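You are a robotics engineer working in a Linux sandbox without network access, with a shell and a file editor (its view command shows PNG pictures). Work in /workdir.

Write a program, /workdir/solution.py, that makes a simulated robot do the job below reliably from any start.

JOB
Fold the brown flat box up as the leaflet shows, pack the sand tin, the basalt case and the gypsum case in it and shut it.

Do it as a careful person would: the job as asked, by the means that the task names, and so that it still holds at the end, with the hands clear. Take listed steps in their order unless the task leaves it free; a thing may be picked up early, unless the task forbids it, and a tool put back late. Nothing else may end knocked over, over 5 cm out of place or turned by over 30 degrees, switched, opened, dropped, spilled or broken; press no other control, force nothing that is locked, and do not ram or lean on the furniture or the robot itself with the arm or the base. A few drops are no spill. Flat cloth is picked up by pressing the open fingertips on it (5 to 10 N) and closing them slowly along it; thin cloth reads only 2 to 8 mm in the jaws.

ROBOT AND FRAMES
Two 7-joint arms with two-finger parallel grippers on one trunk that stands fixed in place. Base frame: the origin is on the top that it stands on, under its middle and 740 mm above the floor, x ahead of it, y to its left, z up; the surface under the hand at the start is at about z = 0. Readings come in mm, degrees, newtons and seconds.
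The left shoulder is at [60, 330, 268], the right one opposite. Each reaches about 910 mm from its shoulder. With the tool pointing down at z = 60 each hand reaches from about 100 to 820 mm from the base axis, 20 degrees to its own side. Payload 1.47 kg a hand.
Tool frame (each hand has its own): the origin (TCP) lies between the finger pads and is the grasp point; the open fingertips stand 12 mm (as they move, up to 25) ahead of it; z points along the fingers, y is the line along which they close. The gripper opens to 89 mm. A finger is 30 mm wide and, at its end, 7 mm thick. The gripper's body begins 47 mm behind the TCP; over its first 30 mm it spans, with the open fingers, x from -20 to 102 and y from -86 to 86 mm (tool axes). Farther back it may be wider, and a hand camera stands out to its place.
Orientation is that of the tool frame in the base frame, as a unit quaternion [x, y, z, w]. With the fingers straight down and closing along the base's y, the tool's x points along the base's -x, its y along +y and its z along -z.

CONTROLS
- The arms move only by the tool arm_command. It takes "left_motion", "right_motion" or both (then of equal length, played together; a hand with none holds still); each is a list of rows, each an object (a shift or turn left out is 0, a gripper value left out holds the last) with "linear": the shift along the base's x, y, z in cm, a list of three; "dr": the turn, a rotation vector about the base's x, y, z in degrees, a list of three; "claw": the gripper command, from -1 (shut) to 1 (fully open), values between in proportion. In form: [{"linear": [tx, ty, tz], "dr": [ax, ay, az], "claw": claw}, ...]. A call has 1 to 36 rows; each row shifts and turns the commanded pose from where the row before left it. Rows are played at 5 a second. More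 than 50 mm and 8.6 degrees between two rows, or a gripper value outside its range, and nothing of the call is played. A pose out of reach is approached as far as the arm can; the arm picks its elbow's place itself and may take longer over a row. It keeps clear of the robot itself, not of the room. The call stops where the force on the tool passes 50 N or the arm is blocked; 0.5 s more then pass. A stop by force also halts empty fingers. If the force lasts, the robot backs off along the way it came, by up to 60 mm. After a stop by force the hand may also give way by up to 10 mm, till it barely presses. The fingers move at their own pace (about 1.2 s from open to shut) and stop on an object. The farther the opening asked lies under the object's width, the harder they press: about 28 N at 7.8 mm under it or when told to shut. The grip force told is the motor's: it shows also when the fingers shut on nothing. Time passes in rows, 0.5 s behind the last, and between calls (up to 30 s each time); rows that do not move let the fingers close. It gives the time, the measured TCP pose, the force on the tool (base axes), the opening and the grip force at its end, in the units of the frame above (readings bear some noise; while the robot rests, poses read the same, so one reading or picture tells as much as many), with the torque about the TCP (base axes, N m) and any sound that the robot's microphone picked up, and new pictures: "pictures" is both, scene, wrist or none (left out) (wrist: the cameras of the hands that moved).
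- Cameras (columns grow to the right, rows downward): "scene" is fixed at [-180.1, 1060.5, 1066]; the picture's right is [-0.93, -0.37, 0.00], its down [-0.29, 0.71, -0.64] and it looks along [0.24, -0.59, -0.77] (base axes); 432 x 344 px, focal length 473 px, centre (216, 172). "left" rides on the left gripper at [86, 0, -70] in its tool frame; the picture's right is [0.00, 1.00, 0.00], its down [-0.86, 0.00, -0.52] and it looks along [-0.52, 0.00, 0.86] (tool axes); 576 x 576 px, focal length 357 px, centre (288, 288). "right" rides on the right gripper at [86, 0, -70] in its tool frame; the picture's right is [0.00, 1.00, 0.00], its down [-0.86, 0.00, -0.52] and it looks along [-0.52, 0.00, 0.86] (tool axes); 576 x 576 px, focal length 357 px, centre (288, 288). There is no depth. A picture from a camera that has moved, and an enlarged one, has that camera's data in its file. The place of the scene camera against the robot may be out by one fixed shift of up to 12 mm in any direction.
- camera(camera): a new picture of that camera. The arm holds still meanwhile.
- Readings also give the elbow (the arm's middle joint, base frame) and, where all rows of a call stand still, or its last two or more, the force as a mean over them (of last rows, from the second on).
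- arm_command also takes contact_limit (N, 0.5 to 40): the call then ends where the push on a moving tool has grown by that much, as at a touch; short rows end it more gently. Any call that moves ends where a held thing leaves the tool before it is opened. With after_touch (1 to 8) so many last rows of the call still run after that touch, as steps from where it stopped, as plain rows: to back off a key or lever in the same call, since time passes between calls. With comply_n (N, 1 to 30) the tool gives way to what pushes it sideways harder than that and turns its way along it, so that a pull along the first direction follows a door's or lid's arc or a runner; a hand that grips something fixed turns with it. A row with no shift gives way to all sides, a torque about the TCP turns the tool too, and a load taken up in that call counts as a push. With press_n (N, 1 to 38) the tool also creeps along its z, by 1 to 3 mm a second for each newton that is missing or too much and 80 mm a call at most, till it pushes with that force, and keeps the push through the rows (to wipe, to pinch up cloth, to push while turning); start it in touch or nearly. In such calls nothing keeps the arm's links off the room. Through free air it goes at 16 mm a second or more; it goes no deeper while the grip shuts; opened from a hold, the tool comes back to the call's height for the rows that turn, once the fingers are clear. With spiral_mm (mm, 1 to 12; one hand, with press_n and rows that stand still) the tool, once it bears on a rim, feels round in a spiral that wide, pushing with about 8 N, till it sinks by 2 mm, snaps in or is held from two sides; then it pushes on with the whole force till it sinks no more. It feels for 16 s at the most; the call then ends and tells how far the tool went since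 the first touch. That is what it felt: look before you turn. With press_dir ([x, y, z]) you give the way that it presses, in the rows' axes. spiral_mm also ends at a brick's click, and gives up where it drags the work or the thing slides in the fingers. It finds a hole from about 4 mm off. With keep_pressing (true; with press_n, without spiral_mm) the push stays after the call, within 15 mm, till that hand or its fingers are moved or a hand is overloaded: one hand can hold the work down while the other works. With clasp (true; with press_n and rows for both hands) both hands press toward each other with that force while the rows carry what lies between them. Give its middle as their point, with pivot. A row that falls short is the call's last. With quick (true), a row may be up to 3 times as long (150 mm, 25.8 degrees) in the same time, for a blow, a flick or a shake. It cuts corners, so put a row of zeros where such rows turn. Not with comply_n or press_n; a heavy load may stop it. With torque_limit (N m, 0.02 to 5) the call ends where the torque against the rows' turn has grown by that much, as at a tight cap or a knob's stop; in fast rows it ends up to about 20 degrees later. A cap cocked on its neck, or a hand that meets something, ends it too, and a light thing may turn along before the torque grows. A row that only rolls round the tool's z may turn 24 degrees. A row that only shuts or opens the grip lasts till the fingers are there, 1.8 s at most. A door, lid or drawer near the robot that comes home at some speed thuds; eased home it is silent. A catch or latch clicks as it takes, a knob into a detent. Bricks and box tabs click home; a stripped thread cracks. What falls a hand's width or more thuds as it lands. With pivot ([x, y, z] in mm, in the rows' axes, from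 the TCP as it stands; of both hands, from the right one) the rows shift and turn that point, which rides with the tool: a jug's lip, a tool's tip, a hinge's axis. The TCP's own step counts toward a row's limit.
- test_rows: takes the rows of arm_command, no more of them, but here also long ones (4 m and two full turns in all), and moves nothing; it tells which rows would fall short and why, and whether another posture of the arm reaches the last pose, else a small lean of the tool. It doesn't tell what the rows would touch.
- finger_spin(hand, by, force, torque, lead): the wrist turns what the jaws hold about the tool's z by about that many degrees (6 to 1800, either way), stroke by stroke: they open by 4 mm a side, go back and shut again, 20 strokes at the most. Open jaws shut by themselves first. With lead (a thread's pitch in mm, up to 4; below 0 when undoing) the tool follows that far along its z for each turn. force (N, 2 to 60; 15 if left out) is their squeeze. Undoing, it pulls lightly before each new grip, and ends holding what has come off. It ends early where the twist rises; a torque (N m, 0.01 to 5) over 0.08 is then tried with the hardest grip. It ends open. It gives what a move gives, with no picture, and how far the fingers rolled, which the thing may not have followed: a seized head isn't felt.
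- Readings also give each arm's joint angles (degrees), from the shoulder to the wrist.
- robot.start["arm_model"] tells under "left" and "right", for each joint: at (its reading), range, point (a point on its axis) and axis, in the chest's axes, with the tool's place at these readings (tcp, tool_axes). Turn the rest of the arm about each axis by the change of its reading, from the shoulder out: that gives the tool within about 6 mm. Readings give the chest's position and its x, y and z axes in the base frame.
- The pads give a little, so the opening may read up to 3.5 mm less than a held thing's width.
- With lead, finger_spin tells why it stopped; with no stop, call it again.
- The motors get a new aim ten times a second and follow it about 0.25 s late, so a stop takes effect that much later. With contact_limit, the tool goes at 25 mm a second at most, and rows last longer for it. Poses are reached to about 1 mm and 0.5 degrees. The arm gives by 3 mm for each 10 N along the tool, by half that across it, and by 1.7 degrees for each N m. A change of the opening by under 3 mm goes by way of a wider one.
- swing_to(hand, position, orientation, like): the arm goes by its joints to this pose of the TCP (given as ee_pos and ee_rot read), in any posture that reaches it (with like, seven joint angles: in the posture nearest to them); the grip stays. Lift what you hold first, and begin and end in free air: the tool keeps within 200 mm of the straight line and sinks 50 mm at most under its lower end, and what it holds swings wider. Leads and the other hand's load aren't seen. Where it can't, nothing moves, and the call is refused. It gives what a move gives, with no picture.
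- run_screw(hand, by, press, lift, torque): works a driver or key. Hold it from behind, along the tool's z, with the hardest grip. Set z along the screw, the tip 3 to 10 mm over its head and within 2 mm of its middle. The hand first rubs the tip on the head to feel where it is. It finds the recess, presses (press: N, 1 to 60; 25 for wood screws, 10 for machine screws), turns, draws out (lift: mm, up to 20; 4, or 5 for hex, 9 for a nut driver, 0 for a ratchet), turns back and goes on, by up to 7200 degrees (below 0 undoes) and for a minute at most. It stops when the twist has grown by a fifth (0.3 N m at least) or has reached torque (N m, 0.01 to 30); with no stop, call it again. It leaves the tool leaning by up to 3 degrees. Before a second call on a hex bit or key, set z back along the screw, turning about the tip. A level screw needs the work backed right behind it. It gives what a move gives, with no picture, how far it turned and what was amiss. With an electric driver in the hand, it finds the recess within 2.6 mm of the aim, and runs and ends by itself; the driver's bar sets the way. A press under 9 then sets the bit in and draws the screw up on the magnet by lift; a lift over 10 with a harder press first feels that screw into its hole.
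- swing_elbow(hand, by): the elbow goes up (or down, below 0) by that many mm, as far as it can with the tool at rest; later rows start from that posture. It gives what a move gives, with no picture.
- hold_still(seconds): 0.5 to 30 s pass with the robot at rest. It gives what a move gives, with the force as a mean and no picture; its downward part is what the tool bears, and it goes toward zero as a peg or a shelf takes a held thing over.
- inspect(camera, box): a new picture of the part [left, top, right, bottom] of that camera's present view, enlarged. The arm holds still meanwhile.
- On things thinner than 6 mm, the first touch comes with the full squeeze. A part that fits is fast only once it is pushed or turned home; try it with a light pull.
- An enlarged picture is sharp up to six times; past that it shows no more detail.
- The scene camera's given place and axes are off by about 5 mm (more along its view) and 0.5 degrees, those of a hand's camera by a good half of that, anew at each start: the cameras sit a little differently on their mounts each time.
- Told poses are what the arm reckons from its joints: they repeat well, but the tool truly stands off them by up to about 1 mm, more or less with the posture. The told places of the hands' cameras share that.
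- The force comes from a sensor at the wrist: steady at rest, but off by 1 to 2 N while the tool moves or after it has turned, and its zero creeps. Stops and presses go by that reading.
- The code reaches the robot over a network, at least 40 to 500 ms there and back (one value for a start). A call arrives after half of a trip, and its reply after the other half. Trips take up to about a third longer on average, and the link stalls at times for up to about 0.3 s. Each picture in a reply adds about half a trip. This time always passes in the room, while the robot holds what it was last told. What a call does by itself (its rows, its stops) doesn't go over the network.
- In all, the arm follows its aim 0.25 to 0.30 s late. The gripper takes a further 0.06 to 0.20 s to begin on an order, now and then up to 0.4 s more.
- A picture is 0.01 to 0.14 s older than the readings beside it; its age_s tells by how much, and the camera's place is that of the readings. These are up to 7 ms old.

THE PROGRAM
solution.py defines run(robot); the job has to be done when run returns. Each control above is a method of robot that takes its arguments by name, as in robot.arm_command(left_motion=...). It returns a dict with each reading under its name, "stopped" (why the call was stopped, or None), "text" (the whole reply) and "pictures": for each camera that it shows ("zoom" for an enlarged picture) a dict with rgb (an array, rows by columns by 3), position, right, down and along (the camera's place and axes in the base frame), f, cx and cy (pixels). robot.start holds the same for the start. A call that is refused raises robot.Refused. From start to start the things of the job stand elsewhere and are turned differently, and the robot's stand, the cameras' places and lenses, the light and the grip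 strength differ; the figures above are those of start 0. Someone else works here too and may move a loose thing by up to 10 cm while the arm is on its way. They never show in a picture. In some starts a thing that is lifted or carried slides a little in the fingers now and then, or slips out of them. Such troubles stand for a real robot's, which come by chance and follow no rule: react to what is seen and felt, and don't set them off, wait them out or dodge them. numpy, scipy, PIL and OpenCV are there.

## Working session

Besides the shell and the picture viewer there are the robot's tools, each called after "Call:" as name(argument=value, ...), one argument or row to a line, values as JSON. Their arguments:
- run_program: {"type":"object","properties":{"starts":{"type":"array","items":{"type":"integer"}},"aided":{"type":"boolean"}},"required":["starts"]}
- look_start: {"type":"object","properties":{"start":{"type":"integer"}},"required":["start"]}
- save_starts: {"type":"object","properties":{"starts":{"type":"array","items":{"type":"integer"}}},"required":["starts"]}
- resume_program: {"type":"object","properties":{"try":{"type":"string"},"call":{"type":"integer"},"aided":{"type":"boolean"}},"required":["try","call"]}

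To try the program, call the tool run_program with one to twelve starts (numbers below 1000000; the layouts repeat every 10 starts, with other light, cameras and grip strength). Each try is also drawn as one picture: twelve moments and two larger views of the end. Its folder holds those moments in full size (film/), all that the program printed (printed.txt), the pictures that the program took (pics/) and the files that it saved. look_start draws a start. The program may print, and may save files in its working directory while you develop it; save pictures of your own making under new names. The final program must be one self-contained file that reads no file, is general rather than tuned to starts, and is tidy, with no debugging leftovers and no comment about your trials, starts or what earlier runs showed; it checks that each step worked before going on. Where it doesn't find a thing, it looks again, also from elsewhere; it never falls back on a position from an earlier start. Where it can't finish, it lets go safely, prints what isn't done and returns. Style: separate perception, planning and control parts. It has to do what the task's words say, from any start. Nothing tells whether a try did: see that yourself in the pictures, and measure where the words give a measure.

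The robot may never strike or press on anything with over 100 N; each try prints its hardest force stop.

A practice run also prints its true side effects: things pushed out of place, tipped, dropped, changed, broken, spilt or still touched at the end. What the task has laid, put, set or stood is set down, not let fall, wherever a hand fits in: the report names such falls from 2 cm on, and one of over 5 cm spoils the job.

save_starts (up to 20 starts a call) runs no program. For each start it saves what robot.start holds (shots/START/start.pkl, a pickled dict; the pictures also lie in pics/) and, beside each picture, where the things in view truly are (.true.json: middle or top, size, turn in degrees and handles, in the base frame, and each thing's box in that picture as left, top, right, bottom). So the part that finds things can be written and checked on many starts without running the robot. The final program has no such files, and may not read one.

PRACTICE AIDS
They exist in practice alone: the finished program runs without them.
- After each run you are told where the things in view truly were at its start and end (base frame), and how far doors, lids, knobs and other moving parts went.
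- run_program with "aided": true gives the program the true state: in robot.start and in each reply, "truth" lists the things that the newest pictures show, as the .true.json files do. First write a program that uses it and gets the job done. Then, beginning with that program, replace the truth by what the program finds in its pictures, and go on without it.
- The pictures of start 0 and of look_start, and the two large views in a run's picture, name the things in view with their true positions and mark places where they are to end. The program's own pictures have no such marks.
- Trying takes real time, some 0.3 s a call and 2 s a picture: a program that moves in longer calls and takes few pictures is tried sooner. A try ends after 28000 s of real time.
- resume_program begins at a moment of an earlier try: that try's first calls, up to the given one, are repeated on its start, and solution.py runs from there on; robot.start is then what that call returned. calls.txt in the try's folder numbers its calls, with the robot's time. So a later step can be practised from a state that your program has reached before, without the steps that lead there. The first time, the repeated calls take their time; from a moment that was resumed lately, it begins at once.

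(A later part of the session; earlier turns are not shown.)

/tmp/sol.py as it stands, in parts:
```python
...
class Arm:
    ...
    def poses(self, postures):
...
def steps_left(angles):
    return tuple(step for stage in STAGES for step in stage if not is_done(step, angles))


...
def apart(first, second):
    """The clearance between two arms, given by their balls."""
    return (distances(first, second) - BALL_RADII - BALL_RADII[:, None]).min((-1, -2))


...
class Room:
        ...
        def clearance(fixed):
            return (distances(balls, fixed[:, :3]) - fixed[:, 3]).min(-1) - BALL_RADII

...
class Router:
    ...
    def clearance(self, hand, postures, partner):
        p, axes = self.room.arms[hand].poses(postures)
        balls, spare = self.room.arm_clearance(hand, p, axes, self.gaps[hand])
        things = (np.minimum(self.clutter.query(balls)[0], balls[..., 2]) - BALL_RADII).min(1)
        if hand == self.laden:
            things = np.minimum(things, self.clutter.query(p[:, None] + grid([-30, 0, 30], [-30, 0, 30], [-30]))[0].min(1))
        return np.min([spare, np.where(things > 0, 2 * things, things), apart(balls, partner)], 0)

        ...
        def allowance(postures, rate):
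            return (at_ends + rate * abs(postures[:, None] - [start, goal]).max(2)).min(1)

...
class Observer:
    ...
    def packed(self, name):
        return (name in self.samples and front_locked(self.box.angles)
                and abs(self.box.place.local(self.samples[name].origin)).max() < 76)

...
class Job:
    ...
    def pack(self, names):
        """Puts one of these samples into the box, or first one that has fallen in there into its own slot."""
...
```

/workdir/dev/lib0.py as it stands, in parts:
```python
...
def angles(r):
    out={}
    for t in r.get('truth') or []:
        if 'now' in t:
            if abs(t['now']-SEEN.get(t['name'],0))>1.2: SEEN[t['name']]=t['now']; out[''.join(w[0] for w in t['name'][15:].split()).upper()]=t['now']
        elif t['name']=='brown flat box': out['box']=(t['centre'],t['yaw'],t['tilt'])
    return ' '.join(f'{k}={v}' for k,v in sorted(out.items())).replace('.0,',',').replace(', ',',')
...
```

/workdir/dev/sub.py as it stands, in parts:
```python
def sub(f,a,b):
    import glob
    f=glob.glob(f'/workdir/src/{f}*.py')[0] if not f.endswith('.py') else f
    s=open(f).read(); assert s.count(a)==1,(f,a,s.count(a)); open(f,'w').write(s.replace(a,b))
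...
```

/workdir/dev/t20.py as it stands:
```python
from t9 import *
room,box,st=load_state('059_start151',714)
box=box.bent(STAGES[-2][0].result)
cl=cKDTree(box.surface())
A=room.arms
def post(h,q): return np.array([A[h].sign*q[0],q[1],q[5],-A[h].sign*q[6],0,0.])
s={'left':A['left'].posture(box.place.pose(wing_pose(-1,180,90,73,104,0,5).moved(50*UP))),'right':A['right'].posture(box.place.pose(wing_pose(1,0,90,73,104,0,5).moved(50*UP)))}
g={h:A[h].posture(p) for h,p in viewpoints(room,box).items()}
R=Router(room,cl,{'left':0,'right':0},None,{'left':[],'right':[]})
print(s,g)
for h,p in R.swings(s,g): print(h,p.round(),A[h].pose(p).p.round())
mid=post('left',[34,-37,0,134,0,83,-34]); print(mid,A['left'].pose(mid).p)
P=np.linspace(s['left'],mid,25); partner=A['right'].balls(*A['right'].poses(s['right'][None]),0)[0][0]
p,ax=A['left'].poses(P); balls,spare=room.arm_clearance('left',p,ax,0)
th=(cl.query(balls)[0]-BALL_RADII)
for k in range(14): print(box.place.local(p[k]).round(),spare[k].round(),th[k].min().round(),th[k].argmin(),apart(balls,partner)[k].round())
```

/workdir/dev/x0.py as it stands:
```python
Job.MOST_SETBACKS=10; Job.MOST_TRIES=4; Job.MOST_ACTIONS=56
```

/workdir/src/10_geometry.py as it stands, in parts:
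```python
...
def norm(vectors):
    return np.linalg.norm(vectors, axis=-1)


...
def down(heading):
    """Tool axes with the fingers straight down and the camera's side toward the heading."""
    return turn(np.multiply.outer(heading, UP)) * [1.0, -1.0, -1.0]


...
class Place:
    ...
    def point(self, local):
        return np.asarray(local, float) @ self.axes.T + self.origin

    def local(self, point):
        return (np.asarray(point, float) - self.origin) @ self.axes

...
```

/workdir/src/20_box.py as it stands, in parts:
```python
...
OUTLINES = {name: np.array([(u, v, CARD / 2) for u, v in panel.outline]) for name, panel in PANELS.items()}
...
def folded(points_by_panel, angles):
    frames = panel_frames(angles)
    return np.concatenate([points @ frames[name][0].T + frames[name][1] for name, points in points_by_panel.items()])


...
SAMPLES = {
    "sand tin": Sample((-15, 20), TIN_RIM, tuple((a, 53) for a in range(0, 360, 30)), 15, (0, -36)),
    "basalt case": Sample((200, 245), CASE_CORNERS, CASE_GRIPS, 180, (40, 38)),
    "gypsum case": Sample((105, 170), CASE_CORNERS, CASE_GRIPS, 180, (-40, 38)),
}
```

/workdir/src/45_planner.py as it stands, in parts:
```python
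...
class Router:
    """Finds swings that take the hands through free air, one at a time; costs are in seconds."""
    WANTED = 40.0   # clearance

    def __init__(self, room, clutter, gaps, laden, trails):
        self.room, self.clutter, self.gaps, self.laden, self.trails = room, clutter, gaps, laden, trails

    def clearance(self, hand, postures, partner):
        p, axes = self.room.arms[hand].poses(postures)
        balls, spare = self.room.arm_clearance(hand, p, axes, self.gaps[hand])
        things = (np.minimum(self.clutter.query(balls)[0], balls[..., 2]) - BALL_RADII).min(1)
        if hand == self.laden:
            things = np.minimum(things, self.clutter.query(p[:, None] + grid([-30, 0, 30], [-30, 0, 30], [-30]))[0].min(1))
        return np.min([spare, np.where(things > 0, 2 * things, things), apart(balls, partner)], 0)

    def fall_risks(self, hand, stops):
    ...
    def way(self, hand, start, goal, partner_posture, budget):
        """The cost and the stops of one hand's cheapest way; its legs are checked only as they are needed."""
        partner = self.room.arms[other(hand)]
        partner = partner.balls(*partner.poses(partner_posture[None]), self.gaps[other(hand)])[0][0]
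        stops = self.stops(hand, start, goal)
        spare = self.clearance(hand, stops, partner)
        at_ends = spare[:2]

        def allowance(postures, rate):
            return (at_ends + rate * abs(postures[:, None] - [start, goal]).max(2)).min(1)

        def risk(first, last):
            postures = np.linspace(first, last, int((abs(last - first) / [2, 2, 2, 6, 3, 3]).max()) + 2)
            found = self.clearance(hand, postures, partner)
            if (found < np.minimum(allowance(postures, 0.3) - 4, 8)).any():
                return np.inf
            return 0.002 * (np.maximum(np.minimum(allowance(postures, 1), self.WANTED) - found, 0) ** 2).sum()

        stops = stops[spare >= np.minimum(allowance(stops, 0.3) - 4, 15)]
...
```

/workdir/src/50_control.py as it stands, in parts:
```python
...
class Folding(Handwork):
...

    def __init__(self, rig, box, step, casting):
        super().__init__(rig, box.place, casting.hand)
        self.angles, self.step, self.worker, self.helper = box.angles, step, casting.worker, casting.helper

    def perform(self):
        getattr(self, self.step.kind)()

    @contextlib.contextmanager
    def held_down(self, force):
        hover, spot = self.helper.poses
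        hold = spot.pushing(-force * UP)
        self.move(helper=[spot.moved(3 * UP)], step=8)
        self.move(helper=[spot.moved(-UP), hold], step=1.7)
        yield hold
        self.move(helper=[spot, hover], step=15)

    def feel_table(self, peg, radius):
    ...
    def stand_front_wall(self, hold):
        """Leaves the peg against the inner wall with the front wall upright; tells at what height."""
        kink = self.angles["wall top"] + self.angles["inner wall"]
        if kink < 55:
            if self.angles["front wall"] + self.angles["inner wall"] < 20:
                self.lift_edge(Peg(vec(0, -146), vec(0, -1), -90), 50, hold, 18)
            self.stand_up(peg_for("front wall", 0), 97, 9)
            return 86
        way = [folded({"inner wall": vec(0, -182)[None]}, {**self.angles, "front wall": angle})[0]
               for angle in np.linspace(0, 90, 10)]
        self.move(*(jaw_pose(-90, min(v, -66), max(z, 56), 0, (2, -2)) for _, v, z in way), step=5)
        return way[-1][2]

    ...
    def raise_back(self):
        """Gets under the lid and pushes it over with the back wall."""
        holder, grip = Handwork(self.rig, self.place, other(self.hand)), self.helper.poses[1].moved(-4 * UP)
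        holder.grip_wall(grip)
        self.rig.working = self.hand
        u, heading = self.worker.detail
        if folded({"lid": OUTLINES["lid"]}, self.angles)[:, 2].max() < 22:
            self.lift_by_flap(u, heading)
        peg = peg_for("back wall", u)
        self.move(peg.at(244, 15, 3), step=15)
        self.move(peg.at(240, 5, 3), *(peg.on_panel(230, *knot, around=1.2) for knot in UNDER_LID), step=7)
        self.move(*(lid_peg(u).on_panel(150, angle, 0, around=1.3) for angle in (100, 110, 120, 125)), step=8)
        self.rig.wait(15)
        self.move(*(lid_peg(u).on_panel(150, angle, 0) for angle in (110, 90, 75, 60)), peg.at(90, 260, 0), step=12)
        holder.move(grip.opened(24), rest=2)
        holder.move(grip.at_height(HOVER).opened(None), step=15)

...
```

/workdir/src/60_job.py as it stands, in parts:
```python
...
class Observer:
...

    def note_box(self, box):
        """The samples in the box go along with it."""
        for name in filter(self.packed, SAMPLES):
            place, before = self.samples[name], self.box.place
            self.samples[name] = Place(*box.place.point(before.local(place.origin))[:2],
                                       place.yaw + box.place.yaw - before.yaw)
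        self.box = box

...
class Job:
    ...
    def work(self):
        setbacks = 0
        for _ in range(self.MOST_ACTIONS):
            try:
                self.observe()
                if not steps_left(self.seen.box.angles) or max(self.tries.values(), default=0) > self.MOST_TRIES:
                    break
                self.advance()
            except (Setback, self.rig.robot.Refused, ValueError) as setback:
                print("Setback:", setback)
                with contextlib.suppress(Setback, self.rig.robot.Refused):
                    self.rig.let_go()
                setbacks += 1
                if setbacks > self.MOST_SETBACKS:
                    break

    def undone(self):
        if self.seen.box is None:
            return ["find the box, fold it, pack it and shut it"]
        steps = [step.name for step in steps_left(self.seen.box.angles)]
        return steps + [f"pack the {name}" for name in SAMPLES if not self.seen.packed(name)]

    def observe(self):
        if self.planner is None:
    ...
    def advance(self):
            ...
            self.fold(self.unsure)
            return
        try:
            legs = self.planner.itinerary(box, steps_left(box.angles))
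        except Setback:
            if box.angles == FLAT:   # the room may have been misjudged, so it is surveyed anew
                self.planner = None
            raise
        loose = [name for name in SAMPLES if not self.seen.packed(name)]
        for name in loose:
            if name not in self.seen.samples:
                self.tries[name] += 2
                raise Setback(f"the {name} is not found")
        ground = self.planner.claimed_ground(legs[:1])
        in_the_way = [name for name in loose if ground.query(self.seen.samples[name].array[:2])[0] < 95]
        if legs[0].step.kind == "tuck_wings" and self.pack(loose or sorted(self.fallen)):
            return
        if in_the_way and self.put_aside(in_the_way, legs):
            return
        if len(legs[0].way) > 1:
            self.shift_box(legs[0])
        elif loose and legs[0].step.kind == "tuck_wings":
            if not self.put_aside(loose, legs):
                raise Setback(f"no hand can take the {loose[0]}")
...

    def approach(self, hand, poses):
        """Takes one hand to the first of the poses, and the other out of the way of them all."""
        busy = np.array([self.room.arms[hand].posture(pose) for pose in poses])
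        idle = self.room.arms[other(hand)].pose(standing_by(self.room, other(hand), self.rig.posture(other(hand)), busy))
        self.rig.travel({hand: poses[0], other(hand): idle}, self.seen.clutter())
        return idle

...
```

```bash
cd /workdir && cp -r src src_059 && cd dev && cat sub.py && python3 - <<'E'
from sub import *
sub('45','''    def clearance(self, hand, postures, partner):
        p, axes''','''    def clearances(self, hand, postures, partner):
        """For postures (n): how clear the arm is of everything, and of the things on the table alone."""
        p, axes''')
sub('45','''things), apart(balls, partner)], 0)
''','''things), apart(balls, partner)], 0), things
''')
sub('45','''spare = self.clearance(hand, stops, partner)''','''spare = self.clearances(hand, stops, partner)[0]''')
sub('45','''            found = self.clearance(hand, postures, partner)
''','''            found, things = self.clearances(hand, postures, partner)
''')
sub('45','''            return 0.002 * (np.maximum(np.minimum(allowance(postures, 1), self.WANTED) - found, 0) ** 2).sum()
''','''            tight = np.maximum(np.minimum(allowance(postures, 1), self.WANTED) - found, 0)
            sideways = norm(np.ptp(self.room.arms[hand].poses(postures)[0][:, :2], axis=0)) + abs(last - first)[3]
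            grazing = min(sideways / 60, 1) * max(self.GRAZING - things.min(), 0)
            return 0.002 * (tight ** 2).sum() + 0.06 * grazing ** 2
''')
sub('45','''    WANTED = 40.0   # clearance
''','''    WANTED = 40.0    # clearance
    GRAZING = 24.0   # so near a thing, a hand had better go straight up or down
''')
sub('50','''            if self.angles["front wall"] + self.angles["inner wall"] < 20:
''','''            if self.height_of("inner wall") < 11:
''')
sub('50','''        if folded({"lid": OUTLINES["lid"]}, self.angles)[:, 2].max() < 22:
''','''        if self.height_of("lid") < 22:
''')
sub('50','''    @contextlib.contextmanager
    def held_down''','''    def height_of(self, panel):
        return folded({panel: OUTLINES[panel]}, self.angles)[:, 2].max()

    @contextlib.contextmanager
    def held_down''')
sub('60','''    def note_box(self, box):''','''    def astray(self, name):
        """Whether a packed sample lies where a wing or the flap comes down."""
        u, v, _ = self.box.place.local(self.samples[name].point(SAMPLES[name].corners)).T
        return abs(u).max() > 82 or v.min() < -78

    def note_box(self, box):''')
sub('60','''                if not steps_left(self.seen.box.angles) or max(self.tries.values(), default=0) > self.MOST_TRIES:
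                    break
''','''                steps = steps_left(self.seen.box.angles)
                if not steps or max(self.tries[item] for item in (*steps, *self.seen.loose())) > self.MOST_TRIES:
                    break
''')
sub('60','''    def astray(self, name):''','''    def loose(self):
        return [name for name in SAMPLES if not self.packed(name)]

    def astray(self, name):''')
sub('60','''for name in SAMPLES if not self.seen.packed(name)]

    def observe''','''for name in self.seen.loose()]

    def observe''')
sub('60','''        loose = [name for name in SAMPLES if not self.seen.packed(name)]
''','''        loose = self.seen.loose()
''')
sub('60','''self.pack(loose or sorted(self.fallen)):''','''self.pack(loose or self.ill_packed()):''')
sub('60','''    def approach(self, hand, poses):''','''    def ill_packed(self):
        return [name for name in SAMPLES
                if (name in self.fallen or self.seen.astray(name)) and self.tries[name] < self.MOST_TRIES / 2]

    def approach(self, hand, poses):''')
E
cd .. && python3 dev/build.py -x dev/x0.py && cd dev && python3 t20.py | head -8; sed -n 128,140p ../src/20_box.py; grep -n "def local" -A3 ../src/10_geometry.py; grep -n "def find_sample" -A62 ../src/30_perception.py
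```

```text
def sub(f,a,b):
    import glob
    f=glob.glob(f'/workdir/src/{f}*.py')[0] if not f.endswith('.py') else f
    s=open(f).read(); assert s.count(a)==1,(f,a,s.count(a)); open(f,'w').write(s.replace(a,b))
def between(f,a,b,new):
    import glob
    f=glob.glob(f'/workdir/src/{f}*.py')[0] if not f.endswith('.py') else f
    s=open(f).read(); i=s.index(a); j=s.index(b,i) if b else len(s); open(f,'w').write(s[:i]+new+s[j:])
{'left': array([-86.4,   7.4,  50.4, -93.4,   4. ,  -0.2]), 'right': array([ 30.8, -15.2,  48.1, -30.6,   2. ,   3.4])} {'left': array([-60.6, -25.4,  89.1, 120.9,   0. ,  -0. ]), 'right': array([  40.2,  -48.3,   98.1, -130. ,    0. ,   -0. ])}
left [-86.   4.  57. -93.   4.  -0.] [ 108. -148.  187.]
left [-34. -37.  84. -34.   0.  -0.] [300. 167. 326.]
left [-61. -25.  89. 121.   0.  -0.] [227.  32. 380.]
right [ 31. -19.  56. -31.   2.   3.] [ 349. -147.  187.]
right [  40.  -48.   98. -130.    0.   -0.] [ 228. -188.  380.]
[-34. -37.  83. -34.   0.   0.] [301.2 167.3 321.8]
[-121.  -48.  147.] 67.0 7.0 16 35.0
    hues: tuple           # the range of its colour's hue
    corners: np.ndarray   # of its coloured part
    grips: tuple          # (heading of the hand against it, width between the fingers)
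    symmetry: int         # the turn after which it looks the same
    slot: tuple           # where it goes in the box


SAMPLE_HEIGHT = 20.0
CASE_CORNERS = grid([-35, -12, 12, 35], [-24, 0, 24], [2, SAMPLE_HEIGHT])
CASE_GRIPS = ((0, 48), (180, 48), (90, 70), (-90, 70))
TIN_RIM = np.array([(26.5 * cos(a), 26.5 * sin(a), z) for a in range(0, 360, 15) for z in (14, SAMPLE_HEIGHT)])
SAMPLES = {
    "sand tin": Sample((-15, 20), TIN_RIM, tuple((a, 53) for a in range(0, 360, 30)), 15, (0, -36)),
122:    def local(self, point):
123-        return (np.asarray(point, float) - self.origin) @ self.axes
124-
125-    def pose(self, local):
289:def find_sample(views, sample, table, level=0.0, worst=5.0):
290-    sightings = [(badness, place) for view in views for badness, place in sample_sightings(view, sample, level)
291-                 if badness < worst and table.distance(place.origin) < 20]
292-    return min(sightings, key=lambda sighting: sighting[0])[1] if sightings else None
293-
294-
295-# ------------------------------------------------------- the surroundings
296-
297-@dataclass(frozen=True, eq=False)
298-class Solid:
299-    """A convex body given by the outward normals and offsets of its faces."""
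300-    normals: np.ndarray
301-    offsets: np.ndarray
302-
303-    def distance(self, points):
304-        return (points @ self.normals.T - self.offsets).max(-1)
305-
306-
307-def raised_points(views):
308-    """Points above the table, triangulated from features that two views share."""
309-    sift, features, points = cv2.SIFT_create(nfeatures=900), [], [np.zeros((0, 3))]
310-    for view in views:
311-        grey = np.clip(view.rgb.mean(2) * 200, 0, 255).astype(np.uint8)
312-        spots, looks = sift.detectAndCompute(grey, view.clear.astype(np.uint8))
313-        if len(spots) > 10:
314-            features.append((view.position, view.rays(np.array([spot.pt for spot in spots])), looks))
315-    for (from_a, rays_a, looks_a), (from_b, rays_b, looks_b) in itertools.combinations(features, 2):
316-        unlike = distances(looks_a, looks_b)
317-        nearest = np.partition(unlike, 1, axis=1)
318-        good = nearest[:, 0] < 0.75 * nearest[:, 1]
319-        a, b = rays_a[good], rays_b[unlike.argmin(1)[good]]
320-        overlap, base = (a * b).sum(1), from_b - from_a
321-        parallax = np.maximum(1 - overlap ** 2, 1e-9)
322-        on_a = from_a + a * ((a @ base - overlap * (b @ base)) / parallax)[:, None]
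323-        on_b = from_b + b * ((overlap * (a @ base) - b @ base) / parallax)[:, None]
324-        points.append(((on_a + on_b) / 2)[(norm(on_a - on_b) < 2.5) & (parallax > 0.015)])
325-    points = np.concatenate(points)
326-    return points[(points[:, 2] > 26) & (points[:, 2] < LEAFLET_SIZE[2]) & (norm(points[:, :2]) < 950)]
327-
328-
329-def find_leaflet(views):
330-    """The wedge that the standing leaflet takes up, or None."""
331-    points = raised_points(views)
332-    if len(points) < 25:
333-        return None
334-    a, b, c = points[np.random.default_rng(0).integers(len(points), size=(3, 400))]
335-    normals = np.cross(b - a, c - a)
336-    normals /= np.maximum(norm(normals), 1e-9)[:, None]
337-    near = abs(points @ normals.T - (a * normals).sum(1)) < 4
338-    face = points[near[:, np.argmax(near.sum(0) * (abs(abs(normals[:, 2]) - 0.45) < 0.3))]]
339-    if len(face) < 20:
340-        return None
341-    middle = face.mean(0)
342-    normal = np.linalg.svd(face - middle, full_matrices=False)[2][2]
343-    normal *= np.sign(normal[2])
344-    front = normal * [1, 1, 0] / norm(normal[:2])
345-    along = np.cross(UP, front)
346-    width, depth, height = LEAFLET_SIZE
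347-    spread = np.sort(face @ along)
348-    first = spread[np.argmax(np.searchsorted(spread, spread + width) - np.arange(len(spread)))]
349-    first, last = np.percentile(spread[(spread >= first) & (spread <= first + width)], [0.5, 99.5])
350-    foot = middle @ normal / norm(normal[:2])
351-    return Solid(np.array([normal, -front, along, -along, UP]), np.array(
```

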